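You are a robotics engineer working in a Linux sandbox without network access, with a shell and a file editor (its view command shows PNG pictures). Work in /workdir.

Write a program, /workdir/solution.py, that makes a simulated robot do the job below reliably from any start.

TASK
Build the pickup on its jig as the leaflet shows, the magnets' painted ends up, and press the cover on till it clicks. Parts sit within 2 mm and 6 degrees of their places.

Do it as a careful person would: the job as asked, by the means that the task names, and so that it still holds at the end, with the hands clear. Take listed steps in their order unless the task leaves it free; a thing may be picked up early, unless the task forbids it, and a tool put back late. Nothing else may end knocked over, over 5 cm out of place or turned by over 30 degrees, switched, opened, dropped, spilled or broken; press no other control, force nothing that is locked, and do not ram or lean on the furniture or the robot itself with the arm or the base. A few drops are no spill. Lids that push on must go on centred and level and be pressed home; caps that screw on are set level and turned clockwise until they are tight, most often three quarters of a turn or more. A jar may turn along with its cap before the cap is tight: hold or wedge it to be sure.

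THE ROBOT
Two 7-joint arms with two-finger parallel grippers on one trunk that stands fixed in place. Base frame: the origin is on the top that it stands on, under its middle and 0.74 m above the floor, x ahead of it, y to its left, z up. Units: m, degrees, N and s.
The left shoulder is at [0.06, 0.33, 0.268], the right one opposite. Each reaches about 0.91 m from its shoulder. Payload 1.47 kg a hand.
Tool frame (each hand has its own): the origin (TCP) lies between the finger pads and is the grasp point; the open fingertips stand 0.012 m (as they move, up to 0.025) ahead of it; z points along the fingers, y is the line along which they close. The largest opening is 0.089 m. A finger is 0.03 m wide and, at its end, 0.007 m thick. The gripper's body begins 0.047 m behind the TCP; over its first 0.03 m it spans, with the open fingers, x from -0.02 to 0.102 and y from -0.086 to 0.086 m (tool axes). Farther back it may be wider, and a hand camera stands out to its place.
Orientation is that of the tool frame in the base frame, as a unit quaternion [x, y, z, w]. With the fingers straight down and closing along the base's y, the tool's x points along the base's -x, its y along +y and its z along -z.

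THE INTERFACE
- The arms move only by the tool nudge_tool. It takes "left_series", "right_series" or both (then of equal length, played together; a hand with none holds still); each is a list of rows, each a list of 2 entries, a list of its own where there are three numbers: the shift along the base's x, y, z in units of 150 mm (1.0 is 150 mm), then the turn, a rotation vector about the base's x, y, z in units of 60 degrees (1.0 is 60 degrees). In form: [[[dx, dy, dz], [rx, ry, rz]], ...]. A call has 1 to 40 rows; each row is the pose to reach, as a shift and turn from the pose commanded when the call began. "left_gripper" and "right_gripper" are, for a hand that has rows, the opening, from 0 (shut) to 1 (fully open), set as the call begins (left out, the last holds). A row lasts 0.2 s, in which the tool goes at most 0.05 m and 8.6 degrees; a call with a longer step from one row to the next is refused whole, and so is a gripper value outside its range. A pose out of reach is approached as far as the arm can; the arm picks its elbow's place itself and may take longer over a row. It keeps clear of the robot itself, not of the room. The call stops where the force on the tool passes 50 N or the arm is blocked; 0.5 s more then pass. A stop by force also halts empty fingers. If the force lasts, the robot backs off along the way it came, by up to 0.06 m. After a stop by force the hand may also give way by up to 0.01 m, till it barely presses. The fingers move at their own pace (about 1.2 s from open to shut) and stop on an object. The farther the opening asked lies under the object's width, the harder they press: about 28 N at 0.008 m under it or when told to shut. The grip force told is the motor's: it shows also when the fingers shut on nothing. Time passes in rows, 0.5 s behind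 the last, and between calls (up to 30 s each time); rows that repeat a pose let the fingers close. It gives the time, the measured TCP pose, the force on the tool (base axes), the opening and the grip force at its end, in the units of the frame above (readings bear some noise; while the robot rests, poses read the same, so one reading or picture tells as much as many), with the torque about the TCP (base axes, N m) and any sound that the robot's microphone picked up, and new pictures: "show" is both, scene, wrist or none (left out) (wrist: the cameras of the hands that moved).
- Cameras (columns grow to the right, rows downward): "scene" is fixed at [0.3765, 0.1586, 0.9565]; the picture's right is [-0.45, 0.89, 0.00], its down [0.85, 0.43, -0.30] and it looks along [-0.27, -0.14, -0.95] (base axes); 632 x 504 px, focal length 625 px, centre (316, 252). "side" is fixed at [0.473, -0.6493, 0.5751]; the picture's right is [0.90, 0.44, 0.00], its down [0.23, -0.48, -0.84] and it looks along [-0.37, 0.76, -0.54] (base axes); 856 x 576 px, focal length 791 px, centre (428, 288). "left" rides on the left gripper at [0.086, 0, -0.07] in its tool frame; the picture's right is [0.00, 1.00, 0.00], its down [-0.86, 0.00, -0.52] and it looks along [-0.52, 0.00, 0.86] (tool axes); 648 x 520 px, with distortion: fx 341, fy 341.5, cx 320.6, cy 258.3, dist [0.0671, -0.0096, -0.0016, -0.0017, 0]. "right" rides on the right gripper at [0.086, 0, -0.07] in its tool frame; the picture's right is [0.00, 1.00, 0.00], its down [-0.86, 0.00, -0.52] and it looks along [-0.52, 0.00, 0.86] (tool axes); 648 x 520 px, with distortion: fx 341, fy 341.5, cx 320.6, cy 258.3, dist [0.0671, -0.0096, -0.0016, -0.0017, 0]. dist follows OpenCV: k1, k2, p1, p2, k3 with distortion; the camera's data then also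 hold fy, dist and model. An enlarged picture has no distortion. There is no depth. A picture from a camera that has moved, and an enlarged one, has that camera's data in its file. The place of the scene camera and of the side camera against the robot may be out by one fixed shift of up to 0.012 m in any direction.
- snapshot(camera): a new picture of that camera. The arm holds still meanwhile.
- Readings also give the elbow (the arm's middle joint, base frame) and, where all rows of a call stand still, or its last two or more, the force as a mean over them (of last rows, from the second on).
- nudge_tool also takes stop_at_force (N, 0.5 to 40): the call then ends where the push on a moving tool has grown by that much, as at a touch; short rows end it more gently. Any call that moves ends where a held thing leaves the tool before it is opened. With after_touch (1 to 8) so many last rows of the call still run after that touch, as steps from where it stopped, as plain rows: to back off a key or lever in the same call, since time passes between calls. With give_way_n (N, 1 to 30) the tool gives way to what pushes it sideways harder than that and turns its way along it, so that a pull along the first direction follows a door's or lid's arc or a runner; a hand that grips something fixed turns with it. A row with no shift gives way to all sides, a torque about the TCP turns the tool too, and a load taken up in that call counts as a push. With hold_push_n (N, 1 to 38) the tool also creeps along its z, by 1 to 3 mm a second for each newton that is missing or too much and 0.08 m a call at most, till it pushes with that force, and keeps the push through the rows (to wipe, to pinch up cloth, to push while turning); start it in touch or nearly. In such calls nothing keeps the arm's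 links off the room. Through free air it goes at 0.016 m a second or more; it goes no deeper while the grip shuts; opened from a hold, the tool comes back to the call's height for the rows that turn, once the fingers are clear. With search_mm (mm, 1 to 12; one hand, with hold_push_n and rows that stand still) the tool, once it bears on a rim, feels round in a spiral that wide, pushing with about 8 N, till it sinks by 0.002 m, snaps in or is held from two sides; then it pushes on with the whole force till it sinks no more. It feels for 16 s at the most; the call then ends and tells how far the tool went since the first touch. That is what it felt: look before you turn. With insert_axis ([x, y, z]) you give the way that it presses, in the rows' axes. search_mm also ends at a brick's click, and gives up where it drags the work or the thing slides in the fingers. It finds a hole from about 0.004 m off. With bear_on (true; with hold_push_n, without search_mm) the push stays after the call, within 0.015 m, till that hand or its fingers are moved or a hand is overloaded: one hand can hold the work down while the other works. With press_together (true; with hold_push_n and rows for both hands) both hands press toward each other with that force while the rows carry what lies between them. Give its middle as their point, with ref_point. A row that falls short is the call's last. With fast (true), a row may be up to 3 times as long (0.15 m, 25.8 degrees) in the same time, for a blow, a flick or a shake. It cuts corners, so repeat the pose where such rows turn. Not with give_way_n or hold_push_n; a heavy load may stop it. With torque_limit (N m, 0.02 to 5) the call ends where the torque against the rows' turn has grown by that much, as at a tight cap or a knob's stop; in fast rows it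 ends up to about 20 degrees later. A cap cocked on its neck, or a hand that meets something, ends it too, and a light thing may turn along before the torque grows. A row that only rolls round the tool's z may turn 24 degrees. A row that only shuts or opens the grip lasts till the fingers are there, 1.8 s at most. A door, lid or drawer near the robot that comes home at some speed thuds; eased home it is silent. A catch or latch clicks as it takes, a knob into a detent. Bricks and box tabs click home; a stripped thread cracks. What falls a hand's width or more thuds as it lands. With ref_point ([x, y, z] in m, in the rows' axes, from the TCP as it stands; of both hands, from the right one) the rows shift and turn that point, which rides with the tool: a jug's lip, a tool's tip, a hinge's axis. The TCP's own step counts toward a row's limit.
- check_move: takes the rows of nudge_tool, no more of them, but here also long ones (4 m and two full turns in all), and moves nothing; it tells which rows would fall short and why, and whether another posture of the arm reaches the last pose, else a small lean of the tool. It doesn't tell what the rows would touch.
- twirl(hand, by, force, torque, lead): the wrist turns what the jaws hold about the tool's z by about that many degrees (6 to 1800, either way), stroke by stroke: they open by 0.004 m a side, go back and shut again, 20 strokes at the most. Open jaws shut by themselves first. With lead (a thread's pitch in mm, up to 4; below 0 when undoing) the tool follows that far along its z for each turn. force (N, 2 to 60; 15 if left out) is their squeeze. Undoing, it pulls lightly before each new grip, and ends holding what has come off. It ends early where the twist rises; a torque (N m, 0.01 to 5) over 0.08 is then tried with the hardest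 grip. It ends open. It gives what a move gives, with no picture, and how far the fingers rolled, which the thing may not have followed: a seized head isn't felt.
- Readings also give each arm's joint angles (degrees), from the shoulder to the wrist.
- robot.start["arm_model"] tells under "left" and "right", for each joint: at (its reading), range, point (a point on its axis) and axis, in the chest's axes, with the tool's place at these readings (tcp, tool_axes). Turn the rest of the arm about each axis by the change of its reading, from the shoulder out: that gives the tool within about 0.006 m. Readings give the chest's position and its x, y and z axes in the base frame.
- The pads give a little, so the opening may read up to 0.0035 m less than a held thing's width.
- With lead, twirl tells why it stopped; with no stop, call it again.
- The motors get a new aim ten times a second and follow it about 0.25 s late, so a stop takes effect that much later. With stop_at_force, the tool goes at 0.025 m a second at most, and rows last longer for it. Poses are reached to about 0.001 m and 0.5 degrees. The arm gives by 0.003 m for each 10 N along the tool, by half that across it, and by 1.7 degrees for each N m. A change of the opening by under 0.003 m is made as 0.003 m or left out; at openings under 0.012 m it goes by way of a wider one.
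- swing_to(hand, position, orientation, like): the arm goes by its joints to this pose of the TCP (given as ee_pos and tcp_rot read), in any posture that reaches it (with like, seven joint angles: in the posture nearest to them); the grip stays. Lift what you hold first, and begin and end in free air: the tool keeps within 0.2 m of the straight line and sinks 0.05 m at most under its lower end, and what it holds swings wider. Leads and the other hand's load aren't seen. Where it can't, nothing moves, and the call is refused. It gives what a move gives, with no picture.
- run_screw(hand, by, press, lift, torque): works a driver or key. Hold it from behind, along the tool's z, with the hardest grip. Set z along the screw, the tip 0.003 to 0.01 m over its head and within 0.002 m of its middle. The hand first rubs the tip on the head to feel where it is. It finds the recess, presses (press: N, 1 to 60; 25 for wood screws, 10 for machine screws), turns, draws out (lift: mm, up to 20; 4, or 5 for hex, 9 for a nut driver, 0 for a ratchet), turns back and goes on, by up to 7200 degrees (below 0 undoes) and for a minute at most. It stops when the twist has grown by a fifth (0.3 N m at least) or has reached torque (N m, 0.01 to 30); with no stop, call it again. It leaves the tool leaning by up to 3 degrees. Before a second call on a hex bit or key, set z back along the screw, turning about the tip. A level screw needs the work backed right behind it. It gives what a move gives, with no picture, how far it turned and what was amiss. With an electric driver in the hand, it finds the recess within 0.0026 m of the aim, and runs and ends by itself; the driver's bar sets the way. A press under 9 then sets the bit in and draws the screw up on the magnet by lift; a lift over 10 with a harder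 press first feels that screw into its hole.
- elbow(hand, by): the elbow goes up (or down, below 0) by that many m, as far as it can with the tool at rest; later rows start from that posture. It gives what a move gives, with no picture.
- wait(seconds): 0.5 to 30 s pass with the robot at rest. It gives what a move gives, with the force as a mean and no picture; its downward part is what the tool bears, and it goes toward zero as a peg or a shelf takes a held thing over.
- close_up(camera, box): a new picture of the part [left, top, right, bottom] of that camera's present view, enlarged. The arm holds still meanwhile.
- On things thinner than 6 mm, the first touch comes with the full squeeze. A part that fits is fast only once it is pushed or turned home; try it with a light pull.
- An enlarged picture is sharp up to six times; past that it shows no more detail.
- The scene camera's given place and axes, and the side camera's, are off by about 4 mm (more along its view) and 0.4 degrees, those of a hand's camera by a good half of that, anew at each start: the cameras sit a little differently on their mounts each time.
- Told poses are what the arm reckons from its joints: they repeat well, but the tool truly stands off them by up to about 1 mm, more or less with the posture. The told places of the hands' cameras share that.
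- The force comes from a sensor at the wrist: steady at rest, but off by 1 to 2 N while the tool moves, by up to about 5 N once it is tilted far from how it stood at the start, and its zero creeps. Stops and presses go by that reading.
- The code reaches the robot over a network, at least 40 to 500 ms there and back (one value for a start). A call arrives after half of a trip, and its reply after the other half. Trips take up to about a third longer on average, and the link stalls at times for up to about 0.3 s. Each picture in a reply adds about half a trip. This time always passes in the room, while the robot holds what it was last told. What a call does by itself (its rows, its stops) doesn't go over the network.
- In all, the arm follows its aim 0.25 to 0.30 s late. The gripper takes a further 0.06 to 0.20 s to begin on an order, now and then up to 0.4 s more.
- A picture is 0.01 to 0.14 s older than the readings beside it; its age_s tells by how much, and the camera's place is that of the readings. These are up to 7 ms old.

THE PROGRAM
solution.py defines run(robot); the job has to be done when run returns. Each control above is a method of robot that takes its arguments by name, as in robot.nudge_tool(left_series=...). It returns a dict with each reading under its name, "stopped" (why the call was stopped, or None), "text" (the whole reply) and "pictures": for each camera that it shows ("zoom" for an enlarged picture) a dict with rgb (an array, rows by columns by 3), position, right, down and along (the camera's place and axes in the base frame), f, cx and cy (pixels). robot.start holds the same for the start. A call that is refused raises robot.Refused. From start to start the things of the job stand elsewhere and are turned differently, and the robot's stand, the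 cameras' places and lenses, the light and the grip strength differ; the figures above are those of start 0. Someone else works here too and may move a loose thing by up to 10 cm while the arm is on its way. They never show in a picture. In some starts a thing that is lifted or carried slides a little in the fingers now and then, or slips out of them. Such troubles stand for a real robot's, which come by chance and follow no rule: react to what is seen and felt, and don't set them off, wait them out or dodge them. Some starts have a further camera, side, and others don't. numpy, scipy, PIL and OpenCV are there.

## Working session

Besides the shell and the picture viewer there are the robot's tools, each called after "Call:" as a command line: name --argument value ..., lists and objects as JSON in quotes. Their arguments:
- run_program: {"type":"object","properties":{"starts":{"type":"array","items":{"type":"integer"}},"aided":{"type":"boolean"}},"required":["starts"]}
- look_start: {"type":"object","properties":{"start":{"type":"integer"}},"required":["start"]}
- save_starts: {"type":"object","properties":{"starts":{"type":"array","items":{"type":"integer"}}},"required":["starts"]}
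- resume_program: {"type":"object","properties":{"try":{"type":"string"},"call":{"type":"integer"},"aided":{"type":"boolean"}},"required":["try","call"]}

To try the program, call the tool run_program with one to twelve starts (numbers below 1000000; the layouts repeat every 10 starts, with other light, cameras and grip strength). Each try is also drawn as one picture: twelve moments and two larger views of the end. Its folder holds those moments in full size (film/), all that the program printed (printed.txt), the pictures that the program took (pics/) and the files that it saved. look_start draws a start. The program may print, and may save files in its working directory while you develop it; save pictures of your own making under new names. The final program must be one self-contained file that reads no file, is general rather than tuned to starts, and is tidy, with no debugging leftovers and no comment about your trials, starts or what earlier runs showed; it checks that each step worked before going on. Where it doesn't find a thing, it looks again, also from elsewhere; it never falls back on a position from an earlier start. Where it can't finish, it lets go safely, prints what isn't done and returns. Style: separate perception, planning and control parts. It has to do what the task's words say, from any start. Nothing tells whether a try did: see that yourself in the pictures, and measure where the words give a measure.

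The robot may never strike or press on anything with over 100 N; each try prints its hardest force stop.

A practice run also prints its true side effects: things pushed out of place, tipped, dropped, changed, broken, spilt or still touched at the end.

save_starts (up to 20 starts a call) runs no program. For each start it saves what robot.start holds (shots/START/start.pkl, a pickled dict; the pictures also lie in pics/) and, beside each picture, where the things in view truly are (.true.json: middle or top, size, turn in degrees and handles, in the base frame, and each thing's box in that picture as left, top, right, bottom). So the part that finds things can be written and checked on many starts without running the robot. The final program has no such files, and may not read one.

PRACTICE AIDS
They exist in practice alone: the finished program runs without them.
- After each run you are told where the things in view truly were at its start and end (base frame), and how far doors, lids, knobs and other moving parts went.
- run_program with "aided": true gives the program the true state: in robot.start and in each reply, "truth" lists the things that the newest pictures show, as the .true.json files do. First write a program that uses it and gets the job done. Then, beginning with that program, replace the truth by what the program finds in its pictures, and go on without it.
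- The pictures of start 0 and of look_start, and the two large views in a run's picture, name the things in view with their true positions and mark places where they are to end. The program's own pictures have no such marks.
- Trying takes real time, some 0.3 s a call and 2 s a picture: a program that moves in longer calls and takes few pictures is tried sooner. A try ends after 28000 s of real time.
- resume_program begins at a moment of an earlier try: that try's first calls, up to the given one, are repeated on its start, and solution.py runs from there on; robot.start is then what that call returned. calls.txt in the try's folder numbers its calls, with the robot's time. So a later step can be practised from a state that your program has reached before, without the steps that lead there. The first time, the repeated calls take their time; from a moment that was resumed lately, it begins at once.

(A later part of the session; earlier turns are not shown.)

```bash
cd /workdir; cat src/d_arm.py src/e_plan.py
```

```text
# ======================================================================================
# Planning: the robot's shape and reach
# ======================================================================================

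def beads(start, end, radius, spacing=28.0):
    """Spheres (x, y, z, radius) strung from one point to another."""
    count = int(np.ceil(np.linalg.norm(np.subtract(end, start)) / spacing)) + 1
    return np.c_[np.linspace(start, end, count), np.full(count, float(radius))]


@cache
def hand_spheres(opening):
    """The gripper without its fingertips, with the camera, in the tool frame."""
    w = opening / 2
    parts = [beads((0, 0, -150), (0, 0, -120), 40), beads((40, 0, -112), (88, 0, -82), 11, 15),
             beads((99, -4, -78), (99, 4, -78), 21), beads((-42, -13, -107), (-42, 13, -107), 17),
             beads((-42, -13, -92), (-42, 13, -92), 17)]
    for s in (-1, 1):
        parts += [beads((0, 20 * s, -110), (0, 26 * s, -72), 31),
                  beads((0, 48 * s, -66), (0, (w + 24) * s, tip_reach(opening) - 58), 17, 18),
                  beads((0, (w + 9) * s, tip_reach(opening) - 42), (0, (w + 4) * s, tip_reach(opening) - 28), 12, 14)]
    return np.vstack(parts)


@cache
def guard_spheres(opening):
    """The room that the robot's control keeps between a hand and the arms' columns, in the tool frame."""
    jaws = [[(0, s * (42.6 + 0.3 * opening), -47, 36.5), (0, s * (0.45 * opening - 2.6), 9.7, 43.8)] for s in (-1, 1)]
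    return np.array([(97, 0, -75, 32), (-28, 0, -87, 52), *jaws[0], *jaws[1]])


LOAD_SPHERE = np.array([0.0, 0, 10, 45])


class Arm:
    """Kinematics of one arm. Postures are arrays of seven joint angles, singly or in stacks."""

    UPPER = np.array([52.5, 0.0, 293.0])
    FORE = np.array([-77.5, 0.0, 342.5])
    WRIST_TO_TCP = np.array([-76.0, 0.0, 246.8])
    FLIP = np.diag([-1.0, -1.0, 1.0])
    LINKS = ((0, (0, 0, -240), (0, 0, -20), 46), (1, (0, -5, 0), (0, 30, 0), 51),
             (2, (0, 78, 0), (0, 74, 107), 49), (2, (0, 45, 122), (0, 0, 132), 47), (2, (0, 0, 160), (0, 0, 200), 45),
             (3, (15, 0, 230), (52, 0, 293), 47), (4, (0, -72, 0), (-70, -72, 95), 46),
             (4, (-77, -40, 110), (-77, 0, 100), 45), (4, (-77, 0, 130), (-77, 0, 190), 43),
             (5, (0, -20, -130), (0, -58, -90), 38), (5, (0, -60, -60), (0, -50, 0), 40),
             (6, (0, 25, 0), (-76, 0, 0), 44), (6, (-76, 0, 25), (-76, 0, 80), 41))
    COLUMN = np.array([(16, 0, 64, 47), (-23, -6, 67, 54), (-9, 2, 127, 42), (11, -4, 139, 43), (-4, 3, 188, 50), (0, 0, 250, 53)])

    def __init__(self, start, hand):
        model = start["arm_model"][hand]
        chest = np.array(start["chest axes"]).T
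        self.shoulder = 1000 * (chest @ model["point"][0] + start["chest position"])
        self.side = float(np.sign(model["axis"][0][2]))
        self.signs = np.array([self.side, 1.0] * 3 + [self.side])
        self.limits = np.array(model["range"])
        strings = [(link, beads(a, b, r) * [1, self.side, 1, 1]) for link, a, b, r in self.LINKS]
        self.link_of = np.concatenate([np.full(len(s), link) for link, s in strings])
        self.link_spheres = np.vstack([s for _, s in strings])
        self.column = self.COLUMN * [1, -np.sign(self.shoulder[1]), 1, 1] + np.r_[self.shoulder[:2], 0, 0]

    def frames(self, postures):
        """Rotations and origins of the foot, the six links and the tool."""
        q = np.atleast_2d(postures) * self.signs
        R = [np.tile(np.eye(3), (len(q), 1, 1))]
        for i, axis in enumerate("zyzyzyz"):
            R.append(R[-1] @ spin(axis, q[:, i]))
        R[7] = R[7] @ self.FLIP
        shoulder = np.tile(self.shoulder, (len(q), 1))
        elbow = shoulder + R[3] @ self.UPPER
        wrist = elbow + R[4] @ self.FORE
        origins = [shoulder] * 4 + [elbow, wrist, wrist, wrist + R[6] @ self.WRIST_TO_TCP]
        return np.stack(R, 1), np.stack(origins, 1)

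    def tool(self, posture):
        R, origins = self.frames(posture)
        return rigid(origins[0, 7], R[0, 7])

    def on_tool(self, postures, points):
        R, origins = self.frames(postures)
        return origins[:, 7, None] + points @ R[:, 7].transpose(0, 2, 1)

    def spheres(self, postures, opening, loaded=False):
        """Centres, radii and link numbers of the spheres that enclose the arm, the hand (7) and, if asked, its load."""
        hand = np.vstack([hand_spheres(opening)] + [LOAD_SPHERE] * loaded)
        local = np.vstack([self.link_spheres, hand])
        link = np.r_[self.link_of, np.full(len(hand), 7)]
        R, origins = self.frames(postures)
        return origins[:, link] + np.einsum("nsij,sj->nsi", R[:, link], local[:, :3]), local[:, 3], link

    def margin(self, postures):
        """How far the nearest joint is from the end of its range."""
        return np.minimum(postures - self.limits[:, 0], self.limits[:, 1] - postures).min(-1)

    def postures(self, T, step=4.0):
        """All postures within range that reach a tool pose, for evenly spaced angles of the last joint."""
        q7 = np.arange(self.limits[6, 0] + 1, self.limits[6, 1], step)
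        R6 = T[:3, :3] @ self.FLIP @ spin("z", -q7)
        reach = T[:3, 3] - R6 @ self.WRIST_TO_TCP - self.shoulder
        a, b = np.linalg.norm(self.UPPER), np.linalg.norm(self.FORE)
        cosine = ((reach ** 2).sum(1) - a * a - b * b) / (2 * a * b)
        q4 = angle_between(self.UPPER, self.FORE) + np.degrees(np.arccos(np.clip(cosine, -1, 1)))
        in_forearm = spin("y", -q4) @ self.UPPER + self.FORE
        pitch_axis = R6[:, :, 1]
        across = reach - (reach * pitch_axis).sum(1, keepdims=True) * pitch_axis
        share = in_forearm[:, 2] / np.maximum(np.linalg.norm(across, axis=1), 1e-9)
        ok = (np.abs(cosine) < 1) & (np.abs(share) < 1)
        found = []
        for wrist_way, shoulder_way in itertools.product((1, -1), repeat=2):
            rest = wrist_way * np.sqrt(np.maximum(1 - share ** 2, 0))
            z = share[:, None] * unit(across) + rest[:, None] * np.cross(pitch_axis, unit(across))
            x = unit((reach - in_forearm[:, 2:] * z) * np.sign(in_forearm[:, :1]))
            R4 = np.stack([x, np.cross(z, x), z], 2)
            S, W, s = R4 @ spin("y", -q4), R4.transpose(0, 2, 1) @ R6, shoulder_way
            angles = np.degrees([np.arctan2(s * S[:, 1, 2], s * S[:, 0, 2]), s * np.arccos(np.clip(S[:, 2, 2], -1, 1)),
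                                 np.arctan2(s * S[:, 2, 1], -s * S[:, 2, 0]), np.radians(q4),
                                 np.arctan2(-W[:, 0, 1], W[:, 1, 1]), np.arctan2(-W[:, 2, 0], W[:, 2, 2]),
                                 np.radians(q7)])
            found.append(angles.T[ok] * self.signs)
        found = np.vstack(found)
        return found[self.margin(found) > 0]

    def follow(self, posture, T):
        """The posture that the arm drifts into on a straight move to a tool pose, or None if it cannot."""
        q = np.array(posture, float)
        for _ in range(60):
            R, origins = (a[0] for a in self.frames(q))
            error = gap(rigid(origins[7], R[7]), T)
            size = max(np.linalg.norm(error[:3]) / 15, np.linalg.norm(error[3:]) / 6)
            if size < 0.01:
                return q
            axes = np.array([R[i + 1][:, 1 if i % 2 else 2] for i in range(7)]) * self.signs[:, None]
            J = np.vstack([np.radians(np.cross(axes, origins[7] - origins[1:])).T, axes.T])
            q = q + J.T @ np.linalg.solve(J @ J.T + 1e-3 * np.eye(6), error / max(size, 1))
            if self.margin(q) < 0:
                return None
        return None


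# ======================================================================================
# Planning: which hand takes a thing, how, in which posture and by which way
# ======================================================================================

TRUNK = [Solid(circle(46), 0, 92), Solid(rectangle(186, 50, x=-22), 92, 112),
         Solid(circle(20), 0, 700, rigid((-15, 0, 110), spin("y", -14)))]
# What the cameras don't look at stays out of bounds: the room beyond the bench, and the neighbours' places.
OUT_OF_BOUNDS = [Solid(rectangle(400, 3000, x=x), 0, 2000) for x in (-460, 810)]
OUT_OF_BOUNDS += [Solid(rectangle(3000, 800, y=y), 0, 300) for y in (-1060, 1060)]
OUT_OF_BOUNDS += [Solid(rectangle(3000, 400, y=y), 0, 2000) for y in (-1080, 1080)]
UNSEEN_ROWS = [Solid(rectangle(600, 3000, x=x), 0, 280) for x in (-400, 620)]  # where tall things may stand
PARKED = np.array([90.0, -30, 0, 40, 0, 110, 0])
AWKWARD_COST = 160.0  # above which a grasp is worth a closer look, or making room for
DETOUR_COST = 1000.0  # of a grasp that only serves to set a part down somewhere else
CARRY_FLOOR = 56.0  # no part of a travelling hand or its load comes lower


def back_row(jig, leaflet):
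    """Whatever may stand along the back of the table, and wherever the leaflet may stand if it was not seen."""
    stand = LEAFLET.solids[0]
    unseen = [] if leaflet else [Solid(stand.outline, -400, 400, jig.pose @ rigid((0, 165, 0)) @ stand.pose)]
    return [Solid(rectangle(3000, 600, y=650), 0, 300, jig.pose)] + unseen


def other_hand(hand):
    return HANDS[1 - HANDS.index(hand)]


@cache
def finger_points(width, opening):
    """Points that fill the room that the fingertips take up as they close from an opening to a width."""
    across = np.linspace(width / 2, opening / 2 + 7, 4)
    blades = list(itertools.product(np.linspace(-15, 15, 11), across, (0, -6, -12, -19, -26)))
    bosses = list(itertools.product((-8, -3, 3, 8), [opening / 2 + 13], (-8, -14, -20, -26)))
    points = np.array(blades + bosses) + [0, 0, tip_reach(width)]
    return np.vstack([points, points * [1, -1, 1]])


def shortfall(value, wanted):
    return np.maximum(wanted - value, 0)


def spheres_apart(centres, radii, other_centres, other_radii):
    """The least gap between two sets of spheres, for each of a stack."""
    squares = ((centres ** 2).sum(2)[:, :, None] + (other_centres ** 2).sum(2)[:, None]
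               - 2 * centres @ other_centres.transpose(0, 2, 1))
    return (np.sqrt(np.maximum(squares, 0)) - radii[:, None] - other_radii).min((1, 2))


def between(start, goal, step):
    """Postures on the straight way from one to another."""
    return np.linspace(start, goal, int(np.abs(goal - start).max() / step) + 2)


@dataclass(eq=False)
class Option:
    """A pose in which a hand could do a piece of work, and the shift that takes it clear of the work."""
    hand: str
    tool: np.ndarray
    cost: float
    jaws: tuple = (40.0, 40.0)  # the openings between which the fingers move there
    way_out: tuple = (0, 0, 0)
    thing: Thing = None
    grasp: Grasp = None
    hover: np.ndarray = None  # the pose above it at which the hand is free to travel
    posture: np.ndarray = None  # the arm's, while it hovers

    @property
    def close(self):
        return shifted(self.tool, self.way_out)


def viewpoints(centre, distance, yaws, mounts):
    """Options for looking at a point past the fingers, the more nearly from above the better."""
    options = []
    for hand, yaw, lean in itertools.product(HANDS, yaws, (-16, -34, 2, -48)):
        R = fingers_down(yaw, lean)
        eye = centre - distance * R @ spin("y", -16) @ UP
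        options.append(Option(hand, rigid(eye - R @ mounts[hand][:3, 3], R), 1.5 * abs(lean + 16)))
    return options


class Planner:
    """Ranks poses and postures by their distance from the robot itself, its limits and the room, and finds ways."""

    def __init__(self, start):
        self.arms = {hand: Arm(start, hand) for hand in HANDS}
        self.columns = np.vstack([arm.column for arm in self.arms.values()])
        self.chance = np.random.default_rng(0)
        self.shunned = []  # options that came to nothing
        self.refused = {hand: [] for hand in HANDS}  # postures by or to which the robot would not go

    def keep_off(self, centres, radii):
        """How far each of a stack of sets of spheres is from the arms' columns."""
        return spheres_apart(centres, radii, self.columns[None, :, :3], self.columns[:, 3])

    def slanted(self, tool, shift, opening):
        """A shift upwards, slanted in the plane of the pads as far as the hand needs to get past the columns."""
        guard, across = guard_spheres(opening), tool[:3, 1]
        nearest = min(self.arms.values(), key=lambda arm: np.linalg.norm(arm.shoulder - tool[:3, 3]))
        outward = unit((tool[:3, 3] - nearest.shoulder) * [1, 1, 0])
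        for slant in np.linspace(0, 0.6, 7):
            way = shift + slant * np.linalg.norm(shift) * (outward - across * (across @ outward))
            keep_off = self.keep_off(carried(tool, guard[:, :3]) + np.linspace(0, way, 8)[:, None], guard[:, 3])
            if keep_off.min() > min(keep_off[0] - 0.5, 8):
                break
        return way

    def hovering(self, tool, opening):
        """The pose above a tool pose at which the hand is free to travel."""
        spheres = np.vstack([hand_spheres(40.0), LOAD_SPHERE])
        rise = max(CARRY_FLOOR + 10 - (carried(tool, spheres[:, :3])[:, 2] - spheres[:, 3]).min(), 0)
        return shifted(tool, self.slanted(tool, UP * rise, opening))

    def hand_cost(self, tool, jaws, room):
        """The cost of a tool pose's nearness to things; infinite if the hand would touch one."""
        tips, spheres = carried(tool, finger_points(*jaws)), hand_spheres(jaws[1])
        centres, radii = carried(tool, spheres[:, :3]), spheres[:, 3]
        guard = guard_spheres(jaws[1])
        keep_off = self.keep_off(carried(tool, guard[None, :, :3]), guard[:, 3])[0]
        if keep_off < 1.5 or tips[:, 2].min() < 0.2:
            return np.inf
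        finger_room, hand_room = 99.0, (centres[:, 2] - radii).min()
        for solid in room + TRUNK:
            distance = solid.distance(tool[:3, 3])
            if distance < 70:
                finger_room = min(finger_room, solid.distance(tips).min())
            if distance < 200:
                hand_room = min(hand_room, (solid.distance(centres) - radii).min())
            if finger_room < 0.2 or hand_room < 0:
                return np.inf
        return 1.5 * shortfall(finger_room, 5) ** 2 + 2 * shortfall(hand_room, 15) + 0.6 * shortfall(keep_off, 13) ** 2

    def robot_room(self, hand, centres, radii, link, idle):
        """How near each of a stack of arms comes to itself, to the other arm in the posture idle, and to the trunk."""
        own = np.min([spheres_apart(centres[:, link == k], radii[link == k], centres[:, link <= k - 3], radii[link <= k - 3])
                      for k in (5, 6, 7)], 0)
        centres, radii = centres[:, link >= 3], radii[link >= 3]
        other = spheres_apart(centres, radii, *self.arms[other_hand(hand)].spheres(idle, 40.0)[:2])
        trunk = np.min([(solid.distance(centres) - radii).min(1) for solid in TRUNK], 0)
        return np.column_stack([own, other, trunk])

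    def posture_costs(self, hand, postures, opening, room):
        arm = self.arms[hand]
        centres, radii, link = arm.spheres(postures, opening)
        robot = self.robot_room(hand, centres, radii, link, PARKED).min(1)
        centres, radii = centres[:, (link >= 2) & (link < 7)], radii[(link >= 2) & (link < 7)]
        lowest = (centres[..., 2] - radii).min(1)
        clear = np.min([lowest] + [(solid.distance(centres) - radii).min(1) for solid in room if solid.high > lowest.min() - 50], 0)
        margin, shoulder, elbow, wrist = arm.margin(postures), postures[:, 1], postures[:, 3], np.abs(postures[:, 5])
        costs = (0.03 * shortfall(robot, 50) ** 2 + 0.05 * shortfall(clear, 60) ** 2 + 0.1 * shortfall(margin, 25) ** 2
                 + 0.05 * shortfall(shoulder, -70) ** 2 + 0.05 * shortfall(elbow, 65) ** 2 + 0.05 * shortfall(wrist, 25) ** 2
                 + 0.04 * np.abs(postures[:, [2, 4]]).sum(1))
        return np.where((robot > 3) & (clear > 24) & (margin > 3) & (elbow > 32), costs, np.inf)

    def ranked(self, options, now, room):
        """Yields the options that the robot can take up, each with a posture, the cheaper ones first.

        now: the present posture of each arm; a long way from there counts against an option.
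        """
        order, unknown = itertools.count(), 16  # what is put on an option's cost till its posture is known
        queue = [(option.cost + unknown, next(order), False, option) for option in options]
        heapq.heapify(queue)
        while queue:
            _, _, is_clear, option = heapq.heappop(queue)
            if option.posture is not None:
                yield from filter(None, [self.confirmed(option, room)])
            elif not is_clear:
                cost = option.cost + self.hand_cost(option.tool, option.jaws, room) + 40 * self.failures_like(option)
                if np.isfinite(cost):
                    heapq.heappush(queue, (cost + unknown, next(order), True, replace(option, cost=cost)))
            else:
                for cost, posture in self.best_postures(option, now[option.hand], room):
                    heapq.heappush(queue, (cost, next(order), True, replace(option, cost=cost, posture=posture)))

    def confirmed(self, option, room):
        """An option with the pose and the posture in which the arm hovers above it; None if it can't go down from there."""
        opening = option.jaws[1]
        if option.thing and option.thing.corners[:, 2].min() < 3:
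            option = replace(option, way_out=self.slanted(option.tool, option.thing.way_out, opening))
        hover = self.hovering(option.close, opening)
        postures = [self.arms[option.hand].follow(option.posture, pose) for pose in (option.tool, hover)]
        if any(posture is None for posture in postures):
            return None
        cost = (sum(self.hand_cost(pose, option.jaws, room) for pose in [option.tool, *np.linspace(option.close, hover, 4)])
                + self.posture_costs(option.hand, np.array(postures), opening, room).sum())
        return replace(option, hover=hover, posture=postures[1]) if np.isfinite(cost) else None

    def failures_like(self, option):
        gaps = [gap(failed.tool, option.tool) for failed in self.shunned if failed.hand == option.hand]
        return sum(np.linalg.norm(way[:3]) < 25 and np.linalg.norm(way[3:]) < 20 for way in gaps)

    def refusals_near(self, hand, postures):
        return sum((np.abs(postures - refused).max(1) < 12 for refused in self.refused[hand]), np.zeros(len(postures)))

    def best_postures(self, option, now, room):
        """Yields (cost, posture) for a few unlike postures that reach an option's pose."""
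        postures = self.arms[option.hand].postures(option.tool, 6.0)
        if len(postures):
            way = np.abs(postures - now)
            costs = option.cost + 0.015 * way.sum(1) + 0.1 * shortfall(150, way[:, 0]) + 12 * (way.max(1) > 35)
            costs += self.posture_costs(option.hand, postures, option.jaws[1], room) + 30 * self.refusals_near(option.hand, postures)
            costs += sum(80 * (np.abs(postures - failed.posture).max(1) < 30) for failed in self.shunned if failed.hand == option.hand)
            for _ in range(3):
                best = costs.argmin()
                if np.isfinite(costs[best]):
                    yield costs[best], postures[best]
                costs[np.abs(postures - postures[best]).max(1) < 40] = np.inf

    def resting_places(self, thing, room):
        """Yields (pose, cost) for places to set a thing down: where it was, and on the bare table near there."""
        x, y, _ = thing.pose[:3, 3]
        level = thing.pose if thing.lies else flat(x, y, 0, heading(thing.pose[:3, 0]))
        level = raised(level, -Thing(thing.shape, level).corners[:, 2].min())
        yield thing.pose, 150
        for distance, direction in itertools.product((30, 50, 75), range(0, 360, 30)):
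            pose = shifted(level, distance * level_direction(direction))
            corners = Thing(thing.shape, pose).corners
            free = min(self.keep_off(corners[None], np.full(len(corners), 70.0))[0],
                       *(solid.distance(corners).min() - 80 * (solid in TRUNK) for solid in room + TRUNK))
            if free > 3:
                yield pose, distance / 5 + 3 * shortfall(free, 30)

    def leeway(self, hand, postures, opening, room, idle):
        """For each posture: the room to the robot's own parts, to each tall thing, and to the floor of travel."""
        centres, radii, link = self.arms[hand].spheres(postures, opening, loaded=True)
        moving, guard = link >= 2, guard_spheres(opening)
        return np.column_stack([self.robot_room(hand, centres, radii, link, idle),
                                self.keep_off(self.arms[hand].on_tool(postures, guard[:, :3]), guard[:, 3]),
                                *[(solid.distance(centres[:, moving]) - radii[moving]).min(1) for solid in room if solid.high > 60],
                                (centres[:, moving, 2] - radii[moving]).min(1) - CARRY_FLOOR])

    def route(self, hand, start, goal, opening, room, idle, berth):
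        """Postures that lead from one to another by straight joint moves with a wide berth, or None."""
        ends = self.leeway(hand, np.array([start, goal]), opening, room, idle).min(0)
        wanted = np.minimum(ends - 2, berth * np.r_[25, 100, 35, np.full(len(ends) - 4, 25), 0])

        def clear_share(a, b):
            postures = between(a, b, 2.5)
            clear = (self.leeway(hand, postures, opening, room, idle) >= wanted).all(1)
            for refused in self.refused[hand]:
                clear &= np.abs(postures - refused).max(1) >= min(15, 0.7 * np.abs([start, goal] - refused).max(1).min())
            return 1.0 if clear.all() else max(clear.argmin() - 1, 0) / len(clear)

        path = [start, goal] if clear_share(start, goal) == 1 else self.explore(hand, start, goal, clear_share)
        if path is None:
            return None
        route = [start]
        while len(path) > 1:
            farthest = next(k for k in range(len(path) - 1, 0, -1) if k == 1 or clear_share(path[0], path[k]) == 1)
            route.append(path[farthest])
            path = path[farthest:]
        return [leg for a, b in zip(route, route[1:]) for leg in self.legs(hand, a, b)]

    def explore(self, hand, start, goal, clear_share):
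        """Grows a tree of clear moves from either end until the two meet."""
        limits = self.arms[hand].limits + [8, -8]
        trees = [[[start]], [[goal]]]

        def grow(tree, towards):
            branch = min(tree, key=lambda path: np.abs(path[-1] - towards)[:6].sum())
            share = clear_share(branch[-1], towards)
            tree.append(branch + [branch[-1] + share * (towards - branch[-1])])
            return tree[-1], share == 1

        for turn in range(300):
            centre = start + self.chance.random() * (goal - start)
            sample = np.clip(centre + self.chance.normal(0, 20 + turn / 4, 7), *limits.T)
            ours, _ = grow(trees[turn % 2], sample)
            theirs, met = grow(trees[1 - turn % 2], ours[-1])
            if met:
                return (ours + theirs[-2::-1])[::-1 if turn % 2 else 1]
        return None

    def legs(self, hand, start, goal):
        """A joint move cut into pieces, in each of which the tool keeps near a straight line."""
        for count in range(1, 9):
            postures = np.linspace(start, goal, 2 * count + 1)
            points = self.arms[hand].frames(postures)[1][:, 7]
            bulge = np.linalg.norm(points[1::2] - (points[:-1:2] + points[2::2]) / 2, axis=1)
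            if bulge.max() < 60 and np.abs(goal - start)[:6].max() < 90 * count:
                break
        return list(postures[2::2])
```

```bash
cd /workdir; cat src/f_control.py; sed -n 1,215p src/g_job.py
```

```text
# ======================================================================================
# Control: the arms and their cameras
# ======================================================================================

class Hands:
    """The two arms, driven by poses. Keeps the latest readings and the poses last commanded."""

    FULL_OPENING = 88.9

    def __init__(self, robot):
        self.robot, self.readings = robot, dict(robot.start)
        self.aims = {hand: self.tool(hand) for hand in HANDS}
        self.clicks = 0

    def call(self, control, **arguments):
        try:
            reply = getattr(self.robot, control)(**arguments)
        except self.robot.Refused as refusal:
            raise Refusal(f"the robot refused a move: {refusal}") from refusal
        self.readings.update(reply)
        self.clicks += any(line.startswith("heard") and ("snap" in line or "click" in line) for line in reply["text"].splitlines())
        return reply

    def tool(self, hand):
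        R = Rotation.from_quat(self.readings[hand + "_tcp_rot"]).as_matrix()
        return rigid(1000 * np.array(self.readings[hand + "_ee_pos"]), R)

    def posture(self, hand):
        return np.array(self.readings[hand + "_joint angles"], float)

    def postures(self):
        return {hand: self.posture(hand) for hand in HANDS}

    def opening(self, hand):
        return 1000 * self.readings[hand + "_grip_width"]

    def nudge(self, hand, pose, step, opening=None, **feel):
        """Plays the rows of a straight move to a pose; feel holds nudge_tool's arguments for touching and pushing."""
        way = gap(self.aims[hand], pose)
        count = int(np.ceil(max(np.linalg.norm(way[:3]) / step, np.linalg.norm(way[3:]) / 6, 1)))
        rows = np.linspace(0, way / np.repeat([150, 60], 3), min(count, 40) + 1)[1:]
        arguments = {hand + "_series": rows.reshape(-1, 2, 3).tolist()}
        if opening is not None:
            arguments[hand + "_gripper"] = min(opening / self.FULL_OPENING, 1.0)
        reply = self.call("nudge_tool", **arguments, **feel)
        arrived = not reply["stopped"] and np.linalg.norm(gap(pose, self.tool(hand))[:3]) < 3
        self.aims[hand] = pose if arrived else self.tool(hand)
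        return reply

    def move(self, hand, pose, opening=None, step=25.0):
        """Moves straight through free air."""
        for _ in range(2):
            reply = self.nudge(hand, pose, step, opening)
            if reply["stopped"]:
                raise Trouble(reply["stopped"])
            if self.aims[hand] is pose:
                return
        raise Trouble(f"the {hand} hand fell short of its pose")

    def set_opening(self, hand, opening):
        self.nudge(hand, self.aims[hand], 1.0, opening)

    def feel_towards(self, hand, pose, force):
        """Moves slowly to a pose, or till the push has grown by a force."""
        start = self.aims[hand]
        reply = self.nudge(hand, pose, 2.0, stop_at_force=force)
        if "row's line" in (reply["stopped"] or ""):
            way = unit(gap(start, pose)[:3])
            self.aims[hand] = shifted(start, way * (gap(start, self.tool(hand))[:3] @ way))
        return reply

    def feel_for_hole(self, hand, force, width):
        """Presses down and feels round in a spiral till the held thing sinks in."""
        self.nudge(hand, self.aims[hand], 1.0, hold_push_n=force, search_mm=width, insert_axis=[0, 0, -1])
        self.aims[hand] = self.tool(hand)

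    def line_up(self, hand, pose, shifts, point=np.eye(4)):
        """Nears a pose by way of some shifts from it, trimming off how far a point of the tool stays beside its way.

        Gives the pose to command in order to reach the one wanted.
        """
        aim = pose @ point
        for shift in shifts:
            self.move(hand, shifted(aim, shift) @ inverse(point), step=12.0)
            error = gap(self.tool(hand) @ point, shifted(pose @ point, shift))
            error[:3] -= unit(shift) * (unit(shift) @ error[:3])
            trim = twist(0.7 * error)
            aim = rigid(aim[:3, 3] + trim[:3, 3], trim[:3, :3] @ aim[:3, :3])
        return aim @ inverse(point)

    def swing(self, hand, pose, posture):
        """Goes by the joints to a pose."""
        reply = self.call("swing_to", hand=hand, position=(pose[:3, 3] / 1000).tolist(), like=posture.tolist(),
                          orientation=Rotation.from_matrix(pose[:3, :3]).as_quat().tolist())
        self.aims[hand] = self.tool(hand) if reply["stopped"] else pose
        if reply["stopped"]:
            raise Trouble(reply["stopped"])


class Eyes:
    """The cameras on the hands."""

    def __init__(self, hands):
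        self.hands = hands
        self.lenses = hands.robot.start["pictures"]
        self.mounts = {hand: inverse(hands.tool(hand)) @ camera_pose(self.lenses[hand]) for hand in HANDS}
        self.trued = set()

    def box(self, hand, points):
        """The part of a hand camera's picture that frames some points."""
        lens = self.lenses[hand]
        size = np.array(lens["rgb"].shape[1::-1])
        p = carried(inverse(self.hands.tool(hand) @ self.mounts[hand]), points)
        pixels = np.clip([lens["cx"], lens["cy"]] + lens["f"] * p[:, :2] / np.maximum(p[:, 2:], 1), 0, size)
        half = size / 2 * max((np.ptp(pixels, axis=0) / size).max(), 1 / 6)
        middle = np.clip((pixels.min(0) + pixels.max(0)) / 2, half, size - half)
        return [int(round(v)) for v in np.r_[middle - half, middle + half]]

    def view(self, hand, points):
        """An enlarged view of some points."""
        picture = self.hands.call("close_up", camera=hand, box=self.box(hand, points))["pictures"]["zoom"]
        tool = self.hands.tool(hand)
        fingers = Thing(finger_shape(self.hands.opening(hand)), tool)
        return View(picture, tool @ self.mounts[hand], fingers.solids + TRUNK)

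    def view_round(self, hand, centre, radius):
        return self.view(hand, centre + np.c_[circle(radius), np.zeros(16)])

    def true_up(self, hand):
        """Measures, once, how a camera sits on its empty hand."""
        if hand not in self.trued:
            self.hands.set_opening(hand, 40)
            tool = self.hands.tool(hand)
            view = self.view(hand, carried(tool, [(18, -42, 28), (18, 42, 28), (-16, -42, -12), (-16, 42, -12)]))
            view.blinds = []
            mount = true_mount(view, tool, self.hands.opening(hand))
            if mount is not None:
                self.mounts[hand] = mount
                self.trued.add(hand)


# ======================================================================================
# The job
# ======================================================================================

@dataclass
class Hold:
    """A part in a hand."""
    pick: Option
    grip: np.ndarray  # the part's pose in the tool frame
    failures: int = 0


class Job:
    STATIONS = [(180, y, 480) for y in (-260, 0, 260, -500, 500)] + [(-100, y, 480) for y in (-150, 150)]
    STATIONS += [(x, y, 330) for x in (100, 280) for y in (-330, -110, 110, 330)]
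    ATTEMPTS = 10

    def __init__(self, robot):
        self.hands, self.planner, self.bench = Hands(robot), Planner(robot.start), Bench()
        self.eyes = Eyes(self.hands)
        self.behind = UNSEEN_ROWS
        self.hold = None
        self.astray = False  # whether a part has got away since the table was looked over
        self.rack_slid = False
        self.setting = None  # where a hand went to set the present part in, as long as it may be there

    def run(self):
        try:
            for hand in HANDS:
                tool = self.hands.tool(hand)
                self.hands.move(hand, raised(tool, max(380 - tool[2, 3], 0)))
            for step in STEPS:
                self.build(step)
        except (Trouble, Impasse) as trouble:
            print(f"Stopped: {trouble}. Not done: {', '.join(step.name for step in STEPS if step not in self.bench.built)}.")
        for tidy in [self.set_aside] + [lambda hand=hand: self.park(hand) for hand in HANDS]:
            try:
                tidy()
            except Trouble as trouble:
                print(f"While clearing away: {trouble}")

    def build(self, step):
        """Takes a step's part, sets it in and sees it home, going on from wherever a trouble leaves things."""
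        clicks = self.hands.clicks
        for _ in range(self.ATTEMPTS):
            try:
                if self.hold and self.hold.failures >= 2:
                    self.set_aside()
                if not self.hold and not self.setting:
                    self.pick(step)
                if self.hold:
                    self.place(step)
                self.see_home(step, clicks)
            except Trouble as trouble:
                print(f"{step.name}: {trouble}")
                if self.hold and self.still_holds():
                    self.hold.failures += 1
                elif self.hold:
                    self.hold, self.astray = None, True
            else:
                self.bench.built.append(step)
                self.planner.shunned, self.setting = [], None
                return
        raise Impasse(f"gave up on the {step.name}")

    # ---------------------------------------------------------------------- getting about

    def room(self, *without):
        return self.bench.solids(*without) + self.behind + OUT_OF_BOUNDS

    def ranked(self, options, *without):
        return self.planner.ranked(options, self.hands.postures(), self.room(*without))

    def rise(self, hand):
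        hover = self.planner.hovering(self.hands.aims[hand], self.hands.opening(hand))
        if hover[2, 3] > self.hands.aims[hand][2, 3] + 3:
            self.hands.move(hand, hover)

    def swing_round(self, hand, goal):
        """Takes an arm to a posture, by another way if the robot refuses one."""
        hands = self.hands
        self.rise(hand)
        for berth in (1.0, 1.0, 1.6, 0.5, 2.4, 1.0, 1.6, 0.5):
            route = self.planner.route(hand, hands.posture(hand), goal, hands.opening(hand), self.room(),
                                       hands.posture(other_hand(hand)), berth)
            if route and all(self.swing(hand, posture) for posture in route):
                return
            if self.planner.refusals_near(hand, goal[None])[0] > 1:
                break
        raise Trouble(f"no clear way for the {hand} arm")

    def swing(self, hand, posture):
        """One leg of a route; tells whether the arm came to the posture."""
        try:
            self.hands.swing(hand, self.planner.arms[hand].tool(posture), posture)
        except Refusal:
            self.planner.refused[hand].append((self.hands.posture(hand) + posture) / 2)
            return False
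        arrived = np.abs(self.hands.posture(hand) - posture).max() < 20
        self.planner.refused[hand] += [] if arrived else [posture]
        return arrived

    def park(self, hand):
        if np.abs(self.hands.posture(hand) - PARKED).max() > 20:
            self.swing_round(hand, PARKED)

    def is_at(self, option):
        """Whether a short straight move takes the hand to an option's pose."""
        posture, way = self.hands.posture(option.hand), gap(self.hands.tool(option.hand), option.hover)
        return np.abs(posture - option.posture).max() < 25 and np.linalg.norm(way[:2]) < 25 and np.linalg.norm(way[3:]) < 20

    def go_above(self, option):
        self.park(other_hand(option.hand))
        if not self.is_at(option):
            self.swing_round(option.hand, option.posture)
        if not (self.hold and self.hold.pick.hand == option.hand):
            self.eyes.true_up(option.hand)

    def hover(self, option, opening=None):
        self.go_above(option)
        self.rise(option.hand)
        self.hands.move(option.hand, option.hover, opening)

    # ---------------------------------------------------------------------- looking

    def look_down_at(self, x, y, length, width, distance=480):
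        centre = np.array([x, y, 0.0])
        for option in self.ranked(viewpoints(centre, distance, (0, 180), self.eyes.mounts)):
            self.go_above(option)
            return self.eyes.view(option.hand, centre + np.c_[rectangle(length, width), np.zeros(4)])
        return None

    def survey(self, *shapes):
        """Looks over the table; farther afield, and then from nearer by, as long as one of some shapes is missing."""
        bench, views = self.bench, []
        for count, (x, y, distance) in enumerate(self.STATIONS):
            views += filter(None, [self.look_down_at(x, y, 0.77 * distance, 0.96 * distance, distance)])
            if count < 2:
                continue
            for view in views:
                bench.search(FIXTURES, view)
            if bench.all(JIG) and self.behind is UNSEEN_ROWS:
                self.look_behind_jig()
            for view in views:
                bench.search(PARTS, view)
            while views:
                bench.review(views.pop())
            if bench.knows(*shapes):
                self.astray = False
                return
        raise Impasse(f"the {next(shape.name for shape in shapes if not bench.knows(shape))} is nowhere to be seen")

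    def look_behind_jig(self):
        jig = self.bench.one(JIG).pose
        view = self.look_down_at(*carried(jig, (0, 220, 0))[:2], 260, 600)
        leaflet = view and find_leaflet(view, jig)
        if leaflet and leaflet.support > 0.45:
            self.bench.swap([], [leaflet])
        self.behind = back_row(self.bench.one(JIG), self.bench.one(LEAFLET))

    # ---------------------------------------------------------------------- picking

    def placings(self, step, hand, grasp, grip, *without):
        seat = self.bench.seated(step).pose
        options = [Option(hand, raised(seat @ flat(0, 0, 0, turn), step.caught) @ inverse(grip), 0.0, grasp.jaws, UP * 22)
                   for turn in step.shape.turns]
        return self.ranked(options, *without)

    def takings(self, thing):
        return self.ranked([Option(hand, tool, g.cost, g.jaws, thing.way_out, thing, g)
                            for tool, g in thing.grasps() for hand in HANDS], thing)

    def plan_pick(self, step, things):
        """The cheapest way of taking one of some things and setting it in; failing that, of taking one at all."""
        best, placing_costs = None, {}
        for option in itertools.islice(heapq.merge(*map(self.takings, things), key=lambda option: option.cost), 150):
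            if best and option.cost > best.cost - 25:
                break
            key = option.hand, option.grasp
            if key not in placing_costs:
                placing = next(self.placings(step, *key, inverse(option.grasp.tool), option.thing), None)
                placing_costs[key] = placing.cost if placing else DETOUR_COST
            if not best or option.cost + placing_costs[key] < best.cost:
                best = replace(option, cost=option.cost + placing_costs[key])
        return best

    def follow_up(self, option, thing):
        """The same option for its thing as newly seen, if that still serves."""
        if thing.lies != option.thing.lies:
            return None
        tool = min((tool for tool, g in thing.grasps() if g is option.grasp),
                   key=lambda tool: np.linalg.norm(gap(tool, option.tool)[3:]))
        again = replace(option, tool=tool, thing=thing, way_out=thing.way_out)
        return self.planner.confirmed(again, self.room(thing)) if self.is_at(again) else None

    def look_closer(self, things):
        for thing in things:
            for option in itertools.islice(self.ranked(viewpoints(thing.middle, 230, range(0, 360, 30), self.eyes.mounts)), 1):
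                self.go_above(option)
                self.bench.review(self.eyes.view_round(option.hand, thing.middle, 100))

    def close_in(self, option):
        """Brings a hand close over a thing, looking ever more closely; gives the option anew, or None if it is off."""
        bench, eyes = self.bench, self.eyes
        self.hover(option, option.jaws[1])
        wide = eyes.view_round(option.hand, option.thing.middle, 100)
        bench.review(wide)
        thing = bench.nearest(option.thing.shape, option.thing.middle, 20)
        option = thing and self.follow_up(option, thing)
        if not option:
            return None
        self.hands.move(option.hand, option.hover)
        self.hands.move(option.hand, option.close)
```

```bash
cd /workdir; sed -n 216,440p src/g_job.py; cat dev_tail.py; cat mk.sh chk.sh lg.sh
```

```text
        measured = bench.measure(thing, [eyes.view_round(option.hand, thing.middle, 52), wide])
        bench.swap([thing], [measured] if measured else [])
        return measured and self.follow_up(option, measured)

    def make_room(self, step):
        """Slides the rack, once, a little away from a part that is hard to take beside it; tells whether it did."""
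        rack, shift = self.bench.room_for(step)
        option = rack and not self.rack_slid and next(self.takings(rack), None)
        option = option and self.close_in(option)
        if not option:
            return False
        self.seize(option)
        self.rack_slid = self.astray = True
        try:
            self.hands.move(option.hand, shifted(self.hands.aims[option.hand], shift), step=3.0)
        finally:
            self.bench.swap([], [replace(option.thing, pose=self.hands.tool(option.hand) @ self.hold.grip)])
            self.let_go()
        return True

    def approach(self, step):
        """Chooses how to take a step's part and brings the hand close over it."""
        bench, shape = self.bench, step.shape
        for _ in range(5):
            if self.astray or not bench.knows(JIG, shape):
                self.survey(JIG, shape)
            option = self.plan_pick(step, bench.candidates(step))
            if not option or option.cost > AWKWARD_COST:
                self.look_closer(bench.candidates(step))
                option = self.plan_pick(step, bench.candidates(step)) or self.plan_pick(step, bench.all(shape))
            if (not option or option.cost > AWKWARD_COST) and self.make_room(step):
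                continue
            if not option:
                self.astray = True
                raise Trouble("there is no way of taking it")
            self.planner.shunned.append(option)
            if option := self.close_in(option):
                return option
            self.planner.shunned.pop()
        raise Trouble("it could not be made out well enough to take it")

    def pick(self, step):
        option = self.approach(step)
        self.seize(option)
        self.hands.move(option.hand, option.close, step=8.0)

    def seize(self, option):
        """Brings the open fingers down round a thing and closes them."""
        hands, hand = self.hands, option.hand
        aim = hands.line_up(hand, option.tool, [0.85 * option.way_out])
        hands.feel_towards(hand, raised(aim, -option.grasp.sink), 4)
        if gap(option.tool, hands.tool(hand))[:3] @ unit(option.way_out) > 2:
            raise Trouble("the fingers met something on their way down")
        self.hold = Hold(option, inverse(option.grasp.tool))
        hands.set_opening(hand, 0)
        if not self.still_holds():
            width = hands.opening(hand)
            self.let_go()
            raise Trouble(f"the fingers closed to {width:.1f} mm")
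        self.hold.grip[[0, 2], 3] += carried(inverse(hands.tool(hand)), option.tool[:3, 3])[[0, 2]]
        self.bench.swap([option.thing], [])

    def still_holds(self):
        width = self.hold.pick.grasp.width
        return abs(self.hands.opening(self.hold.pick.hand) - width) < max(1.2, 0.03 * width)

    def let_go(self):
        """Opens the fingers and draws them out upwards."""
        pick, self.hold = self.hold.pick, None
        self.hands.set_opening(pick.hand, pick.jaws[1])
        tool = self.hands.aims[pick.hand]
        self.hands.move(pick.hand, shifted(tool, self.planner.slanted(tool, UP * 24, pick.jaws[1])), step=10.0)

    def set_aside(self):
        """Sets a held part down, if it can where it is easier to take."""
        if not self.hold:
            return
        pick, grip = self.hold.pick, self.hold.grip
        options = [Option(pick.hand, raised(pose, 1) @ inverse(grip), cost, pick.jaws, UP * 22, Thing(pick.thing.shape, pose))
                   for pose, cost in self.planner.resting_places(pick.thing, self.room())]
        option = next(self.ranked(options), pick)
        self.hover(option)
        self.hands.feel_towards(pick.hand, raised(self.hands.line_up(pick.hand, option.tool, [option.way_out]), -5), 4)
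        self.bench.swap([], [option.thing])
        self.setting = None
        self.let_go()

    # ---------------------------------------------------------------------- placing

    def view_assembly(self, hand, step, surely=True):
        """Looks at the assembly; gives the view and the jig's pose in it."""
        bench = self.bench
        part = Thing(step.shape, self.hands.tool(hand) @ self.hold.grip) if self.hold else bench.seated(step)
        base = bench.seated(STEPS[1]) if step.shape in MAGNETS and surely else bench.one(JIG)
        view = self.eyes.view(hand, np.vstack([base.corners, part.corners]))
        pose = bench.sight_assembly(view, self.hold and part, surely)
        if pose is None:
            raise Trouble("the jig is not where it was")
        return view, pose

    def seating(self, step, seat):
        """The tool pose that puts the held part on a seat with the least turn."""
        tool = self.hands.tool(self.hold.pick.hand)
        return min((seat @ flat(0, 0, 0, turn) @ inverse(self.hold.grip) for turn in step.shape.turns),
                   key=lambda pose: np.linalg.norm(gap(tool, pose)[3:]))

    def sight_held(self, step):
        """Measures the assembly and the held part in one picture; gives the tool pose that seats the part."""
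        hand = self.hold.pick.hand
        (view, jig_pose), tool = self.view_assembly(hand, step), self.hands.tool(hand)
        held = find_held(step.shape, tool, self.hold.grip, view)
        if held.support < 0.4 or not self.still_holds():
            raise Trouble("it can't be made out between the fingers")
        self.hold.grip = inverse(tool) @ held.pose
        seat = jig_pose @ step.seat
        if step.shape in MAGNETS:
            seat = slid(seat, carried(seat, UP * step.mouth), view.eye, step.seat[2, 3] + step.mouth)
        return self.seating(step, seat)

    def aim(self, step):
        """Holds the part just over the assembly till the pictures agree on where it has to go."""
        goal = self.seating(step, self.bench.seated(step).pose)
        clear = max(thing.corners[:, 2].max() for thing in [self.bench.one(JIG)] + self.bench.assembly()) + 7
        for _ in range(3):
            self.hands.move(self.hold.pick.hand, raised(goal, clear - step.seat[2, 3]))
            goal, before = self.sight_held(step), goal
            way = gap(before, goal)
            if np.linalg.norm(way[:3]) < 2.5 and np.linalg.norm(way[3:]) < 2:
                break
        return goal

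    def place(self, step):
        hand = self.hold.pick.hand
        if not self.bench.knows(JIG):
            self.survey(JIG)
        option = next(self.placings(step, hand, self.hold.pick.grasp, self.hold.grip), None)
        if not option:
            self.set_aside()
            raise Trouble("it had to be set down for another grasp")
        self.planner.shunned.append(option)
        self.hover(option)
        self.setting = option
        self.view_assembly(hand, step, surely=False)
        for search in (False, True, True):
            lift = self.insert(step, self.aim(step), search)
            if not self.still_holds():
                raise Trouble("it left the fingers")
            if lift < step.caught + 1:
                self.planner.shunned.pop()
                return self.let_go()
            self.hands.move(hand, raised(self.hands.aims[hand], 6))
        raise Trouble(f"it stays {lift:.1f} mm above its seat")

    def insert(self, step, goal, search):
        """Lowers the held part on to its pins or into its hole by touch; gives the lift at which it stays."""
        hands, hand = self.hands, self.hold.pick.hand
        aim = hands.line_up(hand, goal, [UP * (step.mouth + 6), UP * (step.mouth + 4)], self.hold.grip)
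        hands.feel_towards(hand, raised(aim, step.aim), 8 if step.shape is COVER else 4)
        lift = gap(goal, hands.tool(hand))[2]
        if lift < step.caught + 1:
            return lift
        if search or lift < step.mouth - 2:
            hands.feel_for_hole(hand, 6, 3)
            if step.shape in MAGNETS:
                return gap(goal, hands.tool(hand))[2]
            way = gap(self.sight_held(step), hands.tool(hand))
            return way[2] if np.linalg.norm(way[:2]) < 4 and np.linalg.norm(way[3:]) < 4 else step.mouth
        if step.shape in MAGNETS:
            # It stands on the bobbin's top, which tells how far it sticks out of the fingers.
            tool = hands.tool(hand)
            pose, eye = tool @ self.hold.grip, (tool @ self.eyes.mounts[hand])[:3, 3]
            self.hold.grip = inverse(tool) @ slid(pose, pose[:3, 3], eye, pose[2, 3] + step.mouth - lift)
        return lift

    def views_of_seat(self, step):
        """Yields views of a step's seat: from where the hand let go, from higher up, and from other sides."""
        if self.is_at(self.setting):
            yield self.view_assembly(self.setting.hand, step)
            self.hover(self.setting, 40)
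            yield self.view_assembly(self.setting.hand, step, surely=False)
        for yaws in (range(0, 180, 30), range(180, 360, 30)):
            for option in itertools.islice(self.ranked(viewpoints(self.bench.seated(step).middle, 200, yaws, self.eyes.mounts)), 1):
                self.hover(option, 40)
                yield self.view_assembly(option.hand, step, surely=False)

    def see_home(self, step, clicks):
        """Sees that a part that was let go sits in its place, and presses on it where that is needed."""
        if not self.bench.knows(JIG):
            self.survey(JIG)
        lifts = (self.bench.lift_of(step, *sighting) for sighting in self.views_of_seat(step))
        lift = next((lift for lift in lifts if lift is not None and -2.5 < lift < step.caught + 2), np.inf)
        if step.shape is COVER and np.isfinite(lift):
            lift = self.press(step, (26, 32, 38), lambda: self.hands.clicks > clicks)
        elif 2.5 < lift < np.inf:
            lift = self.press(step, (6,))
        if abs(lift) > 2.5:
            self.setting, self.astray = None, True
            raise Trouble("it is not in its place")

    def press(self, step, forces, done=lambda: False):
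        """Presses a part down with the fingertips, ever harder till it is done; gives the lift at which it stays."""
        hands, seat = self.hands, raised(self.bench.seated(step).pose, 1)
        option = next(self.ranked([Option(hand, seat @ touch.tool, touch.cost, (touch.width, touch.width), UP * 22)
                                   for touch in touches(step.shape) for hand in HANDS]), None)
        if not option:
            raise Impasse(f"no hand can press on the {step.name}")
        hand = option.hand
        self.planner.shunned.append(option)
        self.go_above(option)
        hands.move(hand, option.close, option.jaws[0])
        aim = hands.line_up(hand, option.tool, [UP * 20, UP * 18])
        for force in forces:
            hands.feel_towards(hand, raised(aim, -8 - force / 2), force)
            lift = gap(option.tool, hands.tool(hand))[2] + 1
            hands.move(hand, raised(aim, lift + 4), step=10.0)
            if done():
                break
        hands.move(hand, raised(aim, 24), step=10.0)
        return lift


def run(robot):
    Job(robot).run()


import pickle as _pickle, time as _time, traceback as _tb, functools as _ft
np.set_printoptions(precision=1, suppress=True, linewidth=200)
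_LOG = open('log.txt', 'w'); _R = [None]; _SNAP = []
def _log(*a):
    r = _R[0]; print(f'[{len(r.log):3d} {r.t:5.0f}]', *a, file=_LOG, flush=True)
class _Rec:
    def __init__(s, robot):
        s.r, s.start, s.Refused, s.log, s.t0, s.t, s.truth = robot, robot.start, robot.Refused, [], _time.time(), 0, {}
    def __getattr__(s, name):
        def f(**kw):
            try: r = getattr(s.r, name)(**kw)
            except s.r.Refused as e:
                s.log.append((name, kw, 'Refused: ' + str(e))); _log('   REFUSED', name, str(e)[:200]); raise
            s.log.append((name, kw, r)); s.t = r.get('t', s.t)
            if name == 'close_up':
                s.truth = r.get('truth', []); _log('   picture', kw['camera'])
            else:
                h = kw.get('hand') or ('left' if 'left_series' in kw else 'right')
                extra = [l for l in r['text'].split('\n') if not l.startswith(('left_', 'right_', 'chest', 't:', 'left joints', 'right joints'))]
                q = np.array(r[h + '_joint angles'])
                _log('  ', name[:5], h[0], np.array(r[h + '_ee_pos']) * 1e3, 'w', round(r[h + '_grip_width'] * 1e3, 1), 'F', np.array(r[h + '_force']), q.round().astype(int),
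                     ('dq %.0f' % np.abs(q - kw['like']).max()) if 'like' in kw else '', *[f'{k}={v}' for k, v in kw.items() if k in ('stop_at_force', 'search_mm')], ' | '.join(extra)[:170])
            return r
        return f
_NAME = {PLATE: 'copper base plate', BOBBIN: 'wound bobbin', COVER: 'pickup cover', JIG: 'pickup jig', RACK: 'magnet rack', BOARD: 'pickup parts board', RED_MAGNET: 'red-tipped pole magnet', BLUE_MAGNET: 'blue-tipped pole magnet', LEAFLET: 'pickup leaflet'}
def _s(t):
    if isinstance(t, Thing):
        s = f'<{t.shape.name[:6]} {t.pose[:3, 3]} y{heading(t.pose[:3, 0]):.0f} t{t.tilt:.1f} s{t.support:.2f}/{t.sight:.2f}'
        c = t.middle if t.shape not in (PLATE, BOBBIN) else t.middle - 4 * t.pose[:3, 1]
        cand = [x for x in _R[0].truth if x['name'] == _NAME.get(t.shape) and 'centre' in x]
        if cand and t.shape is not LEAFLET:
            x = min(cand, key=lambda x: np.linalg.norm(np.array(x['centre']) * 1e3 - c)); e = c - np.array(x['centre']) * 1e3
            if np.linalg.norm(e) < 30: s += f" err{e} tt{x.get('tilt')}"
        return s + '>'
    if isinstance(t, Option):
        return f'<opt {t.hand} c{t.cost:.0f} {t.tool[:3, 3]} lean{angle_between(t.tool[:3, 2], -UP):.0f} yaw{heading(t.tool[:3, 0]):.0f} g{t.grasp.cost if t.grasp else 0:.0f} {None if t.posture is None else t.posture.round().astype(int)}>'
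    if isinstance(t, Step): return t.name
    if isinstance(t, list): return '[' + ' '.join(_s(x) for x in t) + ']'
    if isinstance(t, np.ndarray): return str(t[:3, 3] if t.shape == (4, 4) else t)
    return str(t)
def _wrap(owner, name, show=lambda a, r: _s(r)):
    f = owner[name] if isinstance(owner, dict) else getattr(owner, name)
    def g(*a, **k):
        t0 = _time.process_time(); r = f(*a, **k); _log(name, show(a, r), f'({_time.process_time() - t0:.1f}s)'); return r
    owner.__setitem__(name, g) if isinstance(owner, dict) else setattr(owner, name, g)
def _snap(tag, view, things): _SNAP.append((len(_R[0].log), tag, view.pose, [(t.shape.name, t.pose) for t in things if t]))
def _things(a, r): _snap('review', a[1], a[0].things); return '\n      '.join([''] + [_s(t) for t in a[0].things if a[1].frames(t.middle)])
_wrap(Bench, 'review', _things)
_wrap(Bench, 'measure', lambda a, r: (_snap('measure', a[2][0], [r]), _s(r))[1])
_wrap(Bench, 'sight_assembly', lambda a, r: (_snap('jig', a[1], [a[0].one(JIG)] + a[0].assembly()), f'{_s(r)} {_s(a[0].one(JIG))}')[1])
_wrap(Bench, 'lift_of')
_wrap(globals(), 'find_held', lambda a, r: (_snap('held', a[3], [r]), f'{_s(r)} moved {gap(a[2], inverse(a[1]) @ r.pose)}')[1])
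_wrap(globals(), 'true_mount', lambda a, r: None if r is None else gap(inverse(a[1]) @ a[0].pose, r))
_wrap(Job, 'plan_pick'); _wrap(Job, 'follow_up'); _wrap(Job, 'press'); _wrap(Job, 'insert', lambda a, r: f'search={a[3]} lift {r:.1f}'); _wrap(Job, 'set_aside'); _wrap(Job, 'make_room'); _wrap(Job, 'look_closer'); _wrap(Job, 'look_behind_jig', lambda a, r: _s(a[0].bench.all(LEAFLET)))
_wrap(Planner, 'route', lambda a, r: r and len(r)); _wrap(Planner, 'explore', lambda a, r: r and len(r))
_wrap(Job, 'build', lambda a, r: '=========== done ' + a[1].name)
_print = print
def print(*a, **k):
    if not k: _print(f'[{len(_R[0].log)}]', *a); _log('!!!!', *a)
    else: _print(*a, **k)
_run = run
def run(robot):
    rec = _R[0] = _Rec(robot)
    try: _run(rec)
    except Exception: print(_tb.format_exc())
    print('real', round(_time.time() - rec.t0), 'cpu', round(_time.process_time()), 'sim', rec.t)
    _pickle.dump((robot.start, rec.log), open('rec.pkl', 'wb')); _pickle.dump(_SNAP, open('snap.pkl', 'wb'))
cd /workdir; cat src/*.py dev_tail.py > solution.py; python3 -m pyflakes solution.py 2>/dev/null | head; python3 -c "import ast;ast.parse(open('solution.py').read())"
for r in runs/$1_*; do echo "== $r"; grep -E "leant|!!!!|make_room True|set_aside.*\(([1-9]|0\.[1-9])|look_closer|out of reach|route None|search=True|thud|lift_of None|dq [2-9][0-9]|dq 1[0-9][0-9]" $r/log.txt | sed -E 's/ +/ /g; s/F \[[^]]*\]//; s/\[ /[/g; s/\(0\.0s\)//' | cut -c1-${2:-130} | head -${3:-14}; echo "refused $(grep -c REFUSED $r/log.txt)"; done
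#!/bin/bash
# lg.sh run from to [regex to drop]
awk -v a=$2 -v b=$3 '/^\[/{n=substr($0,2,3)+0} n>=a&&n<=b' runs/$1/log.txt | grep -v -E "picture|route|${4:-zzzz}" | sed -E 's/ +/ /g; s/\[ /[/g; s/ \]/]/g; s/ \([0-9.]+s\)//; s/stopped in row/st/; s/the force on the tool changed by as much as was asked.*/touch/' | cut -c1-190
```

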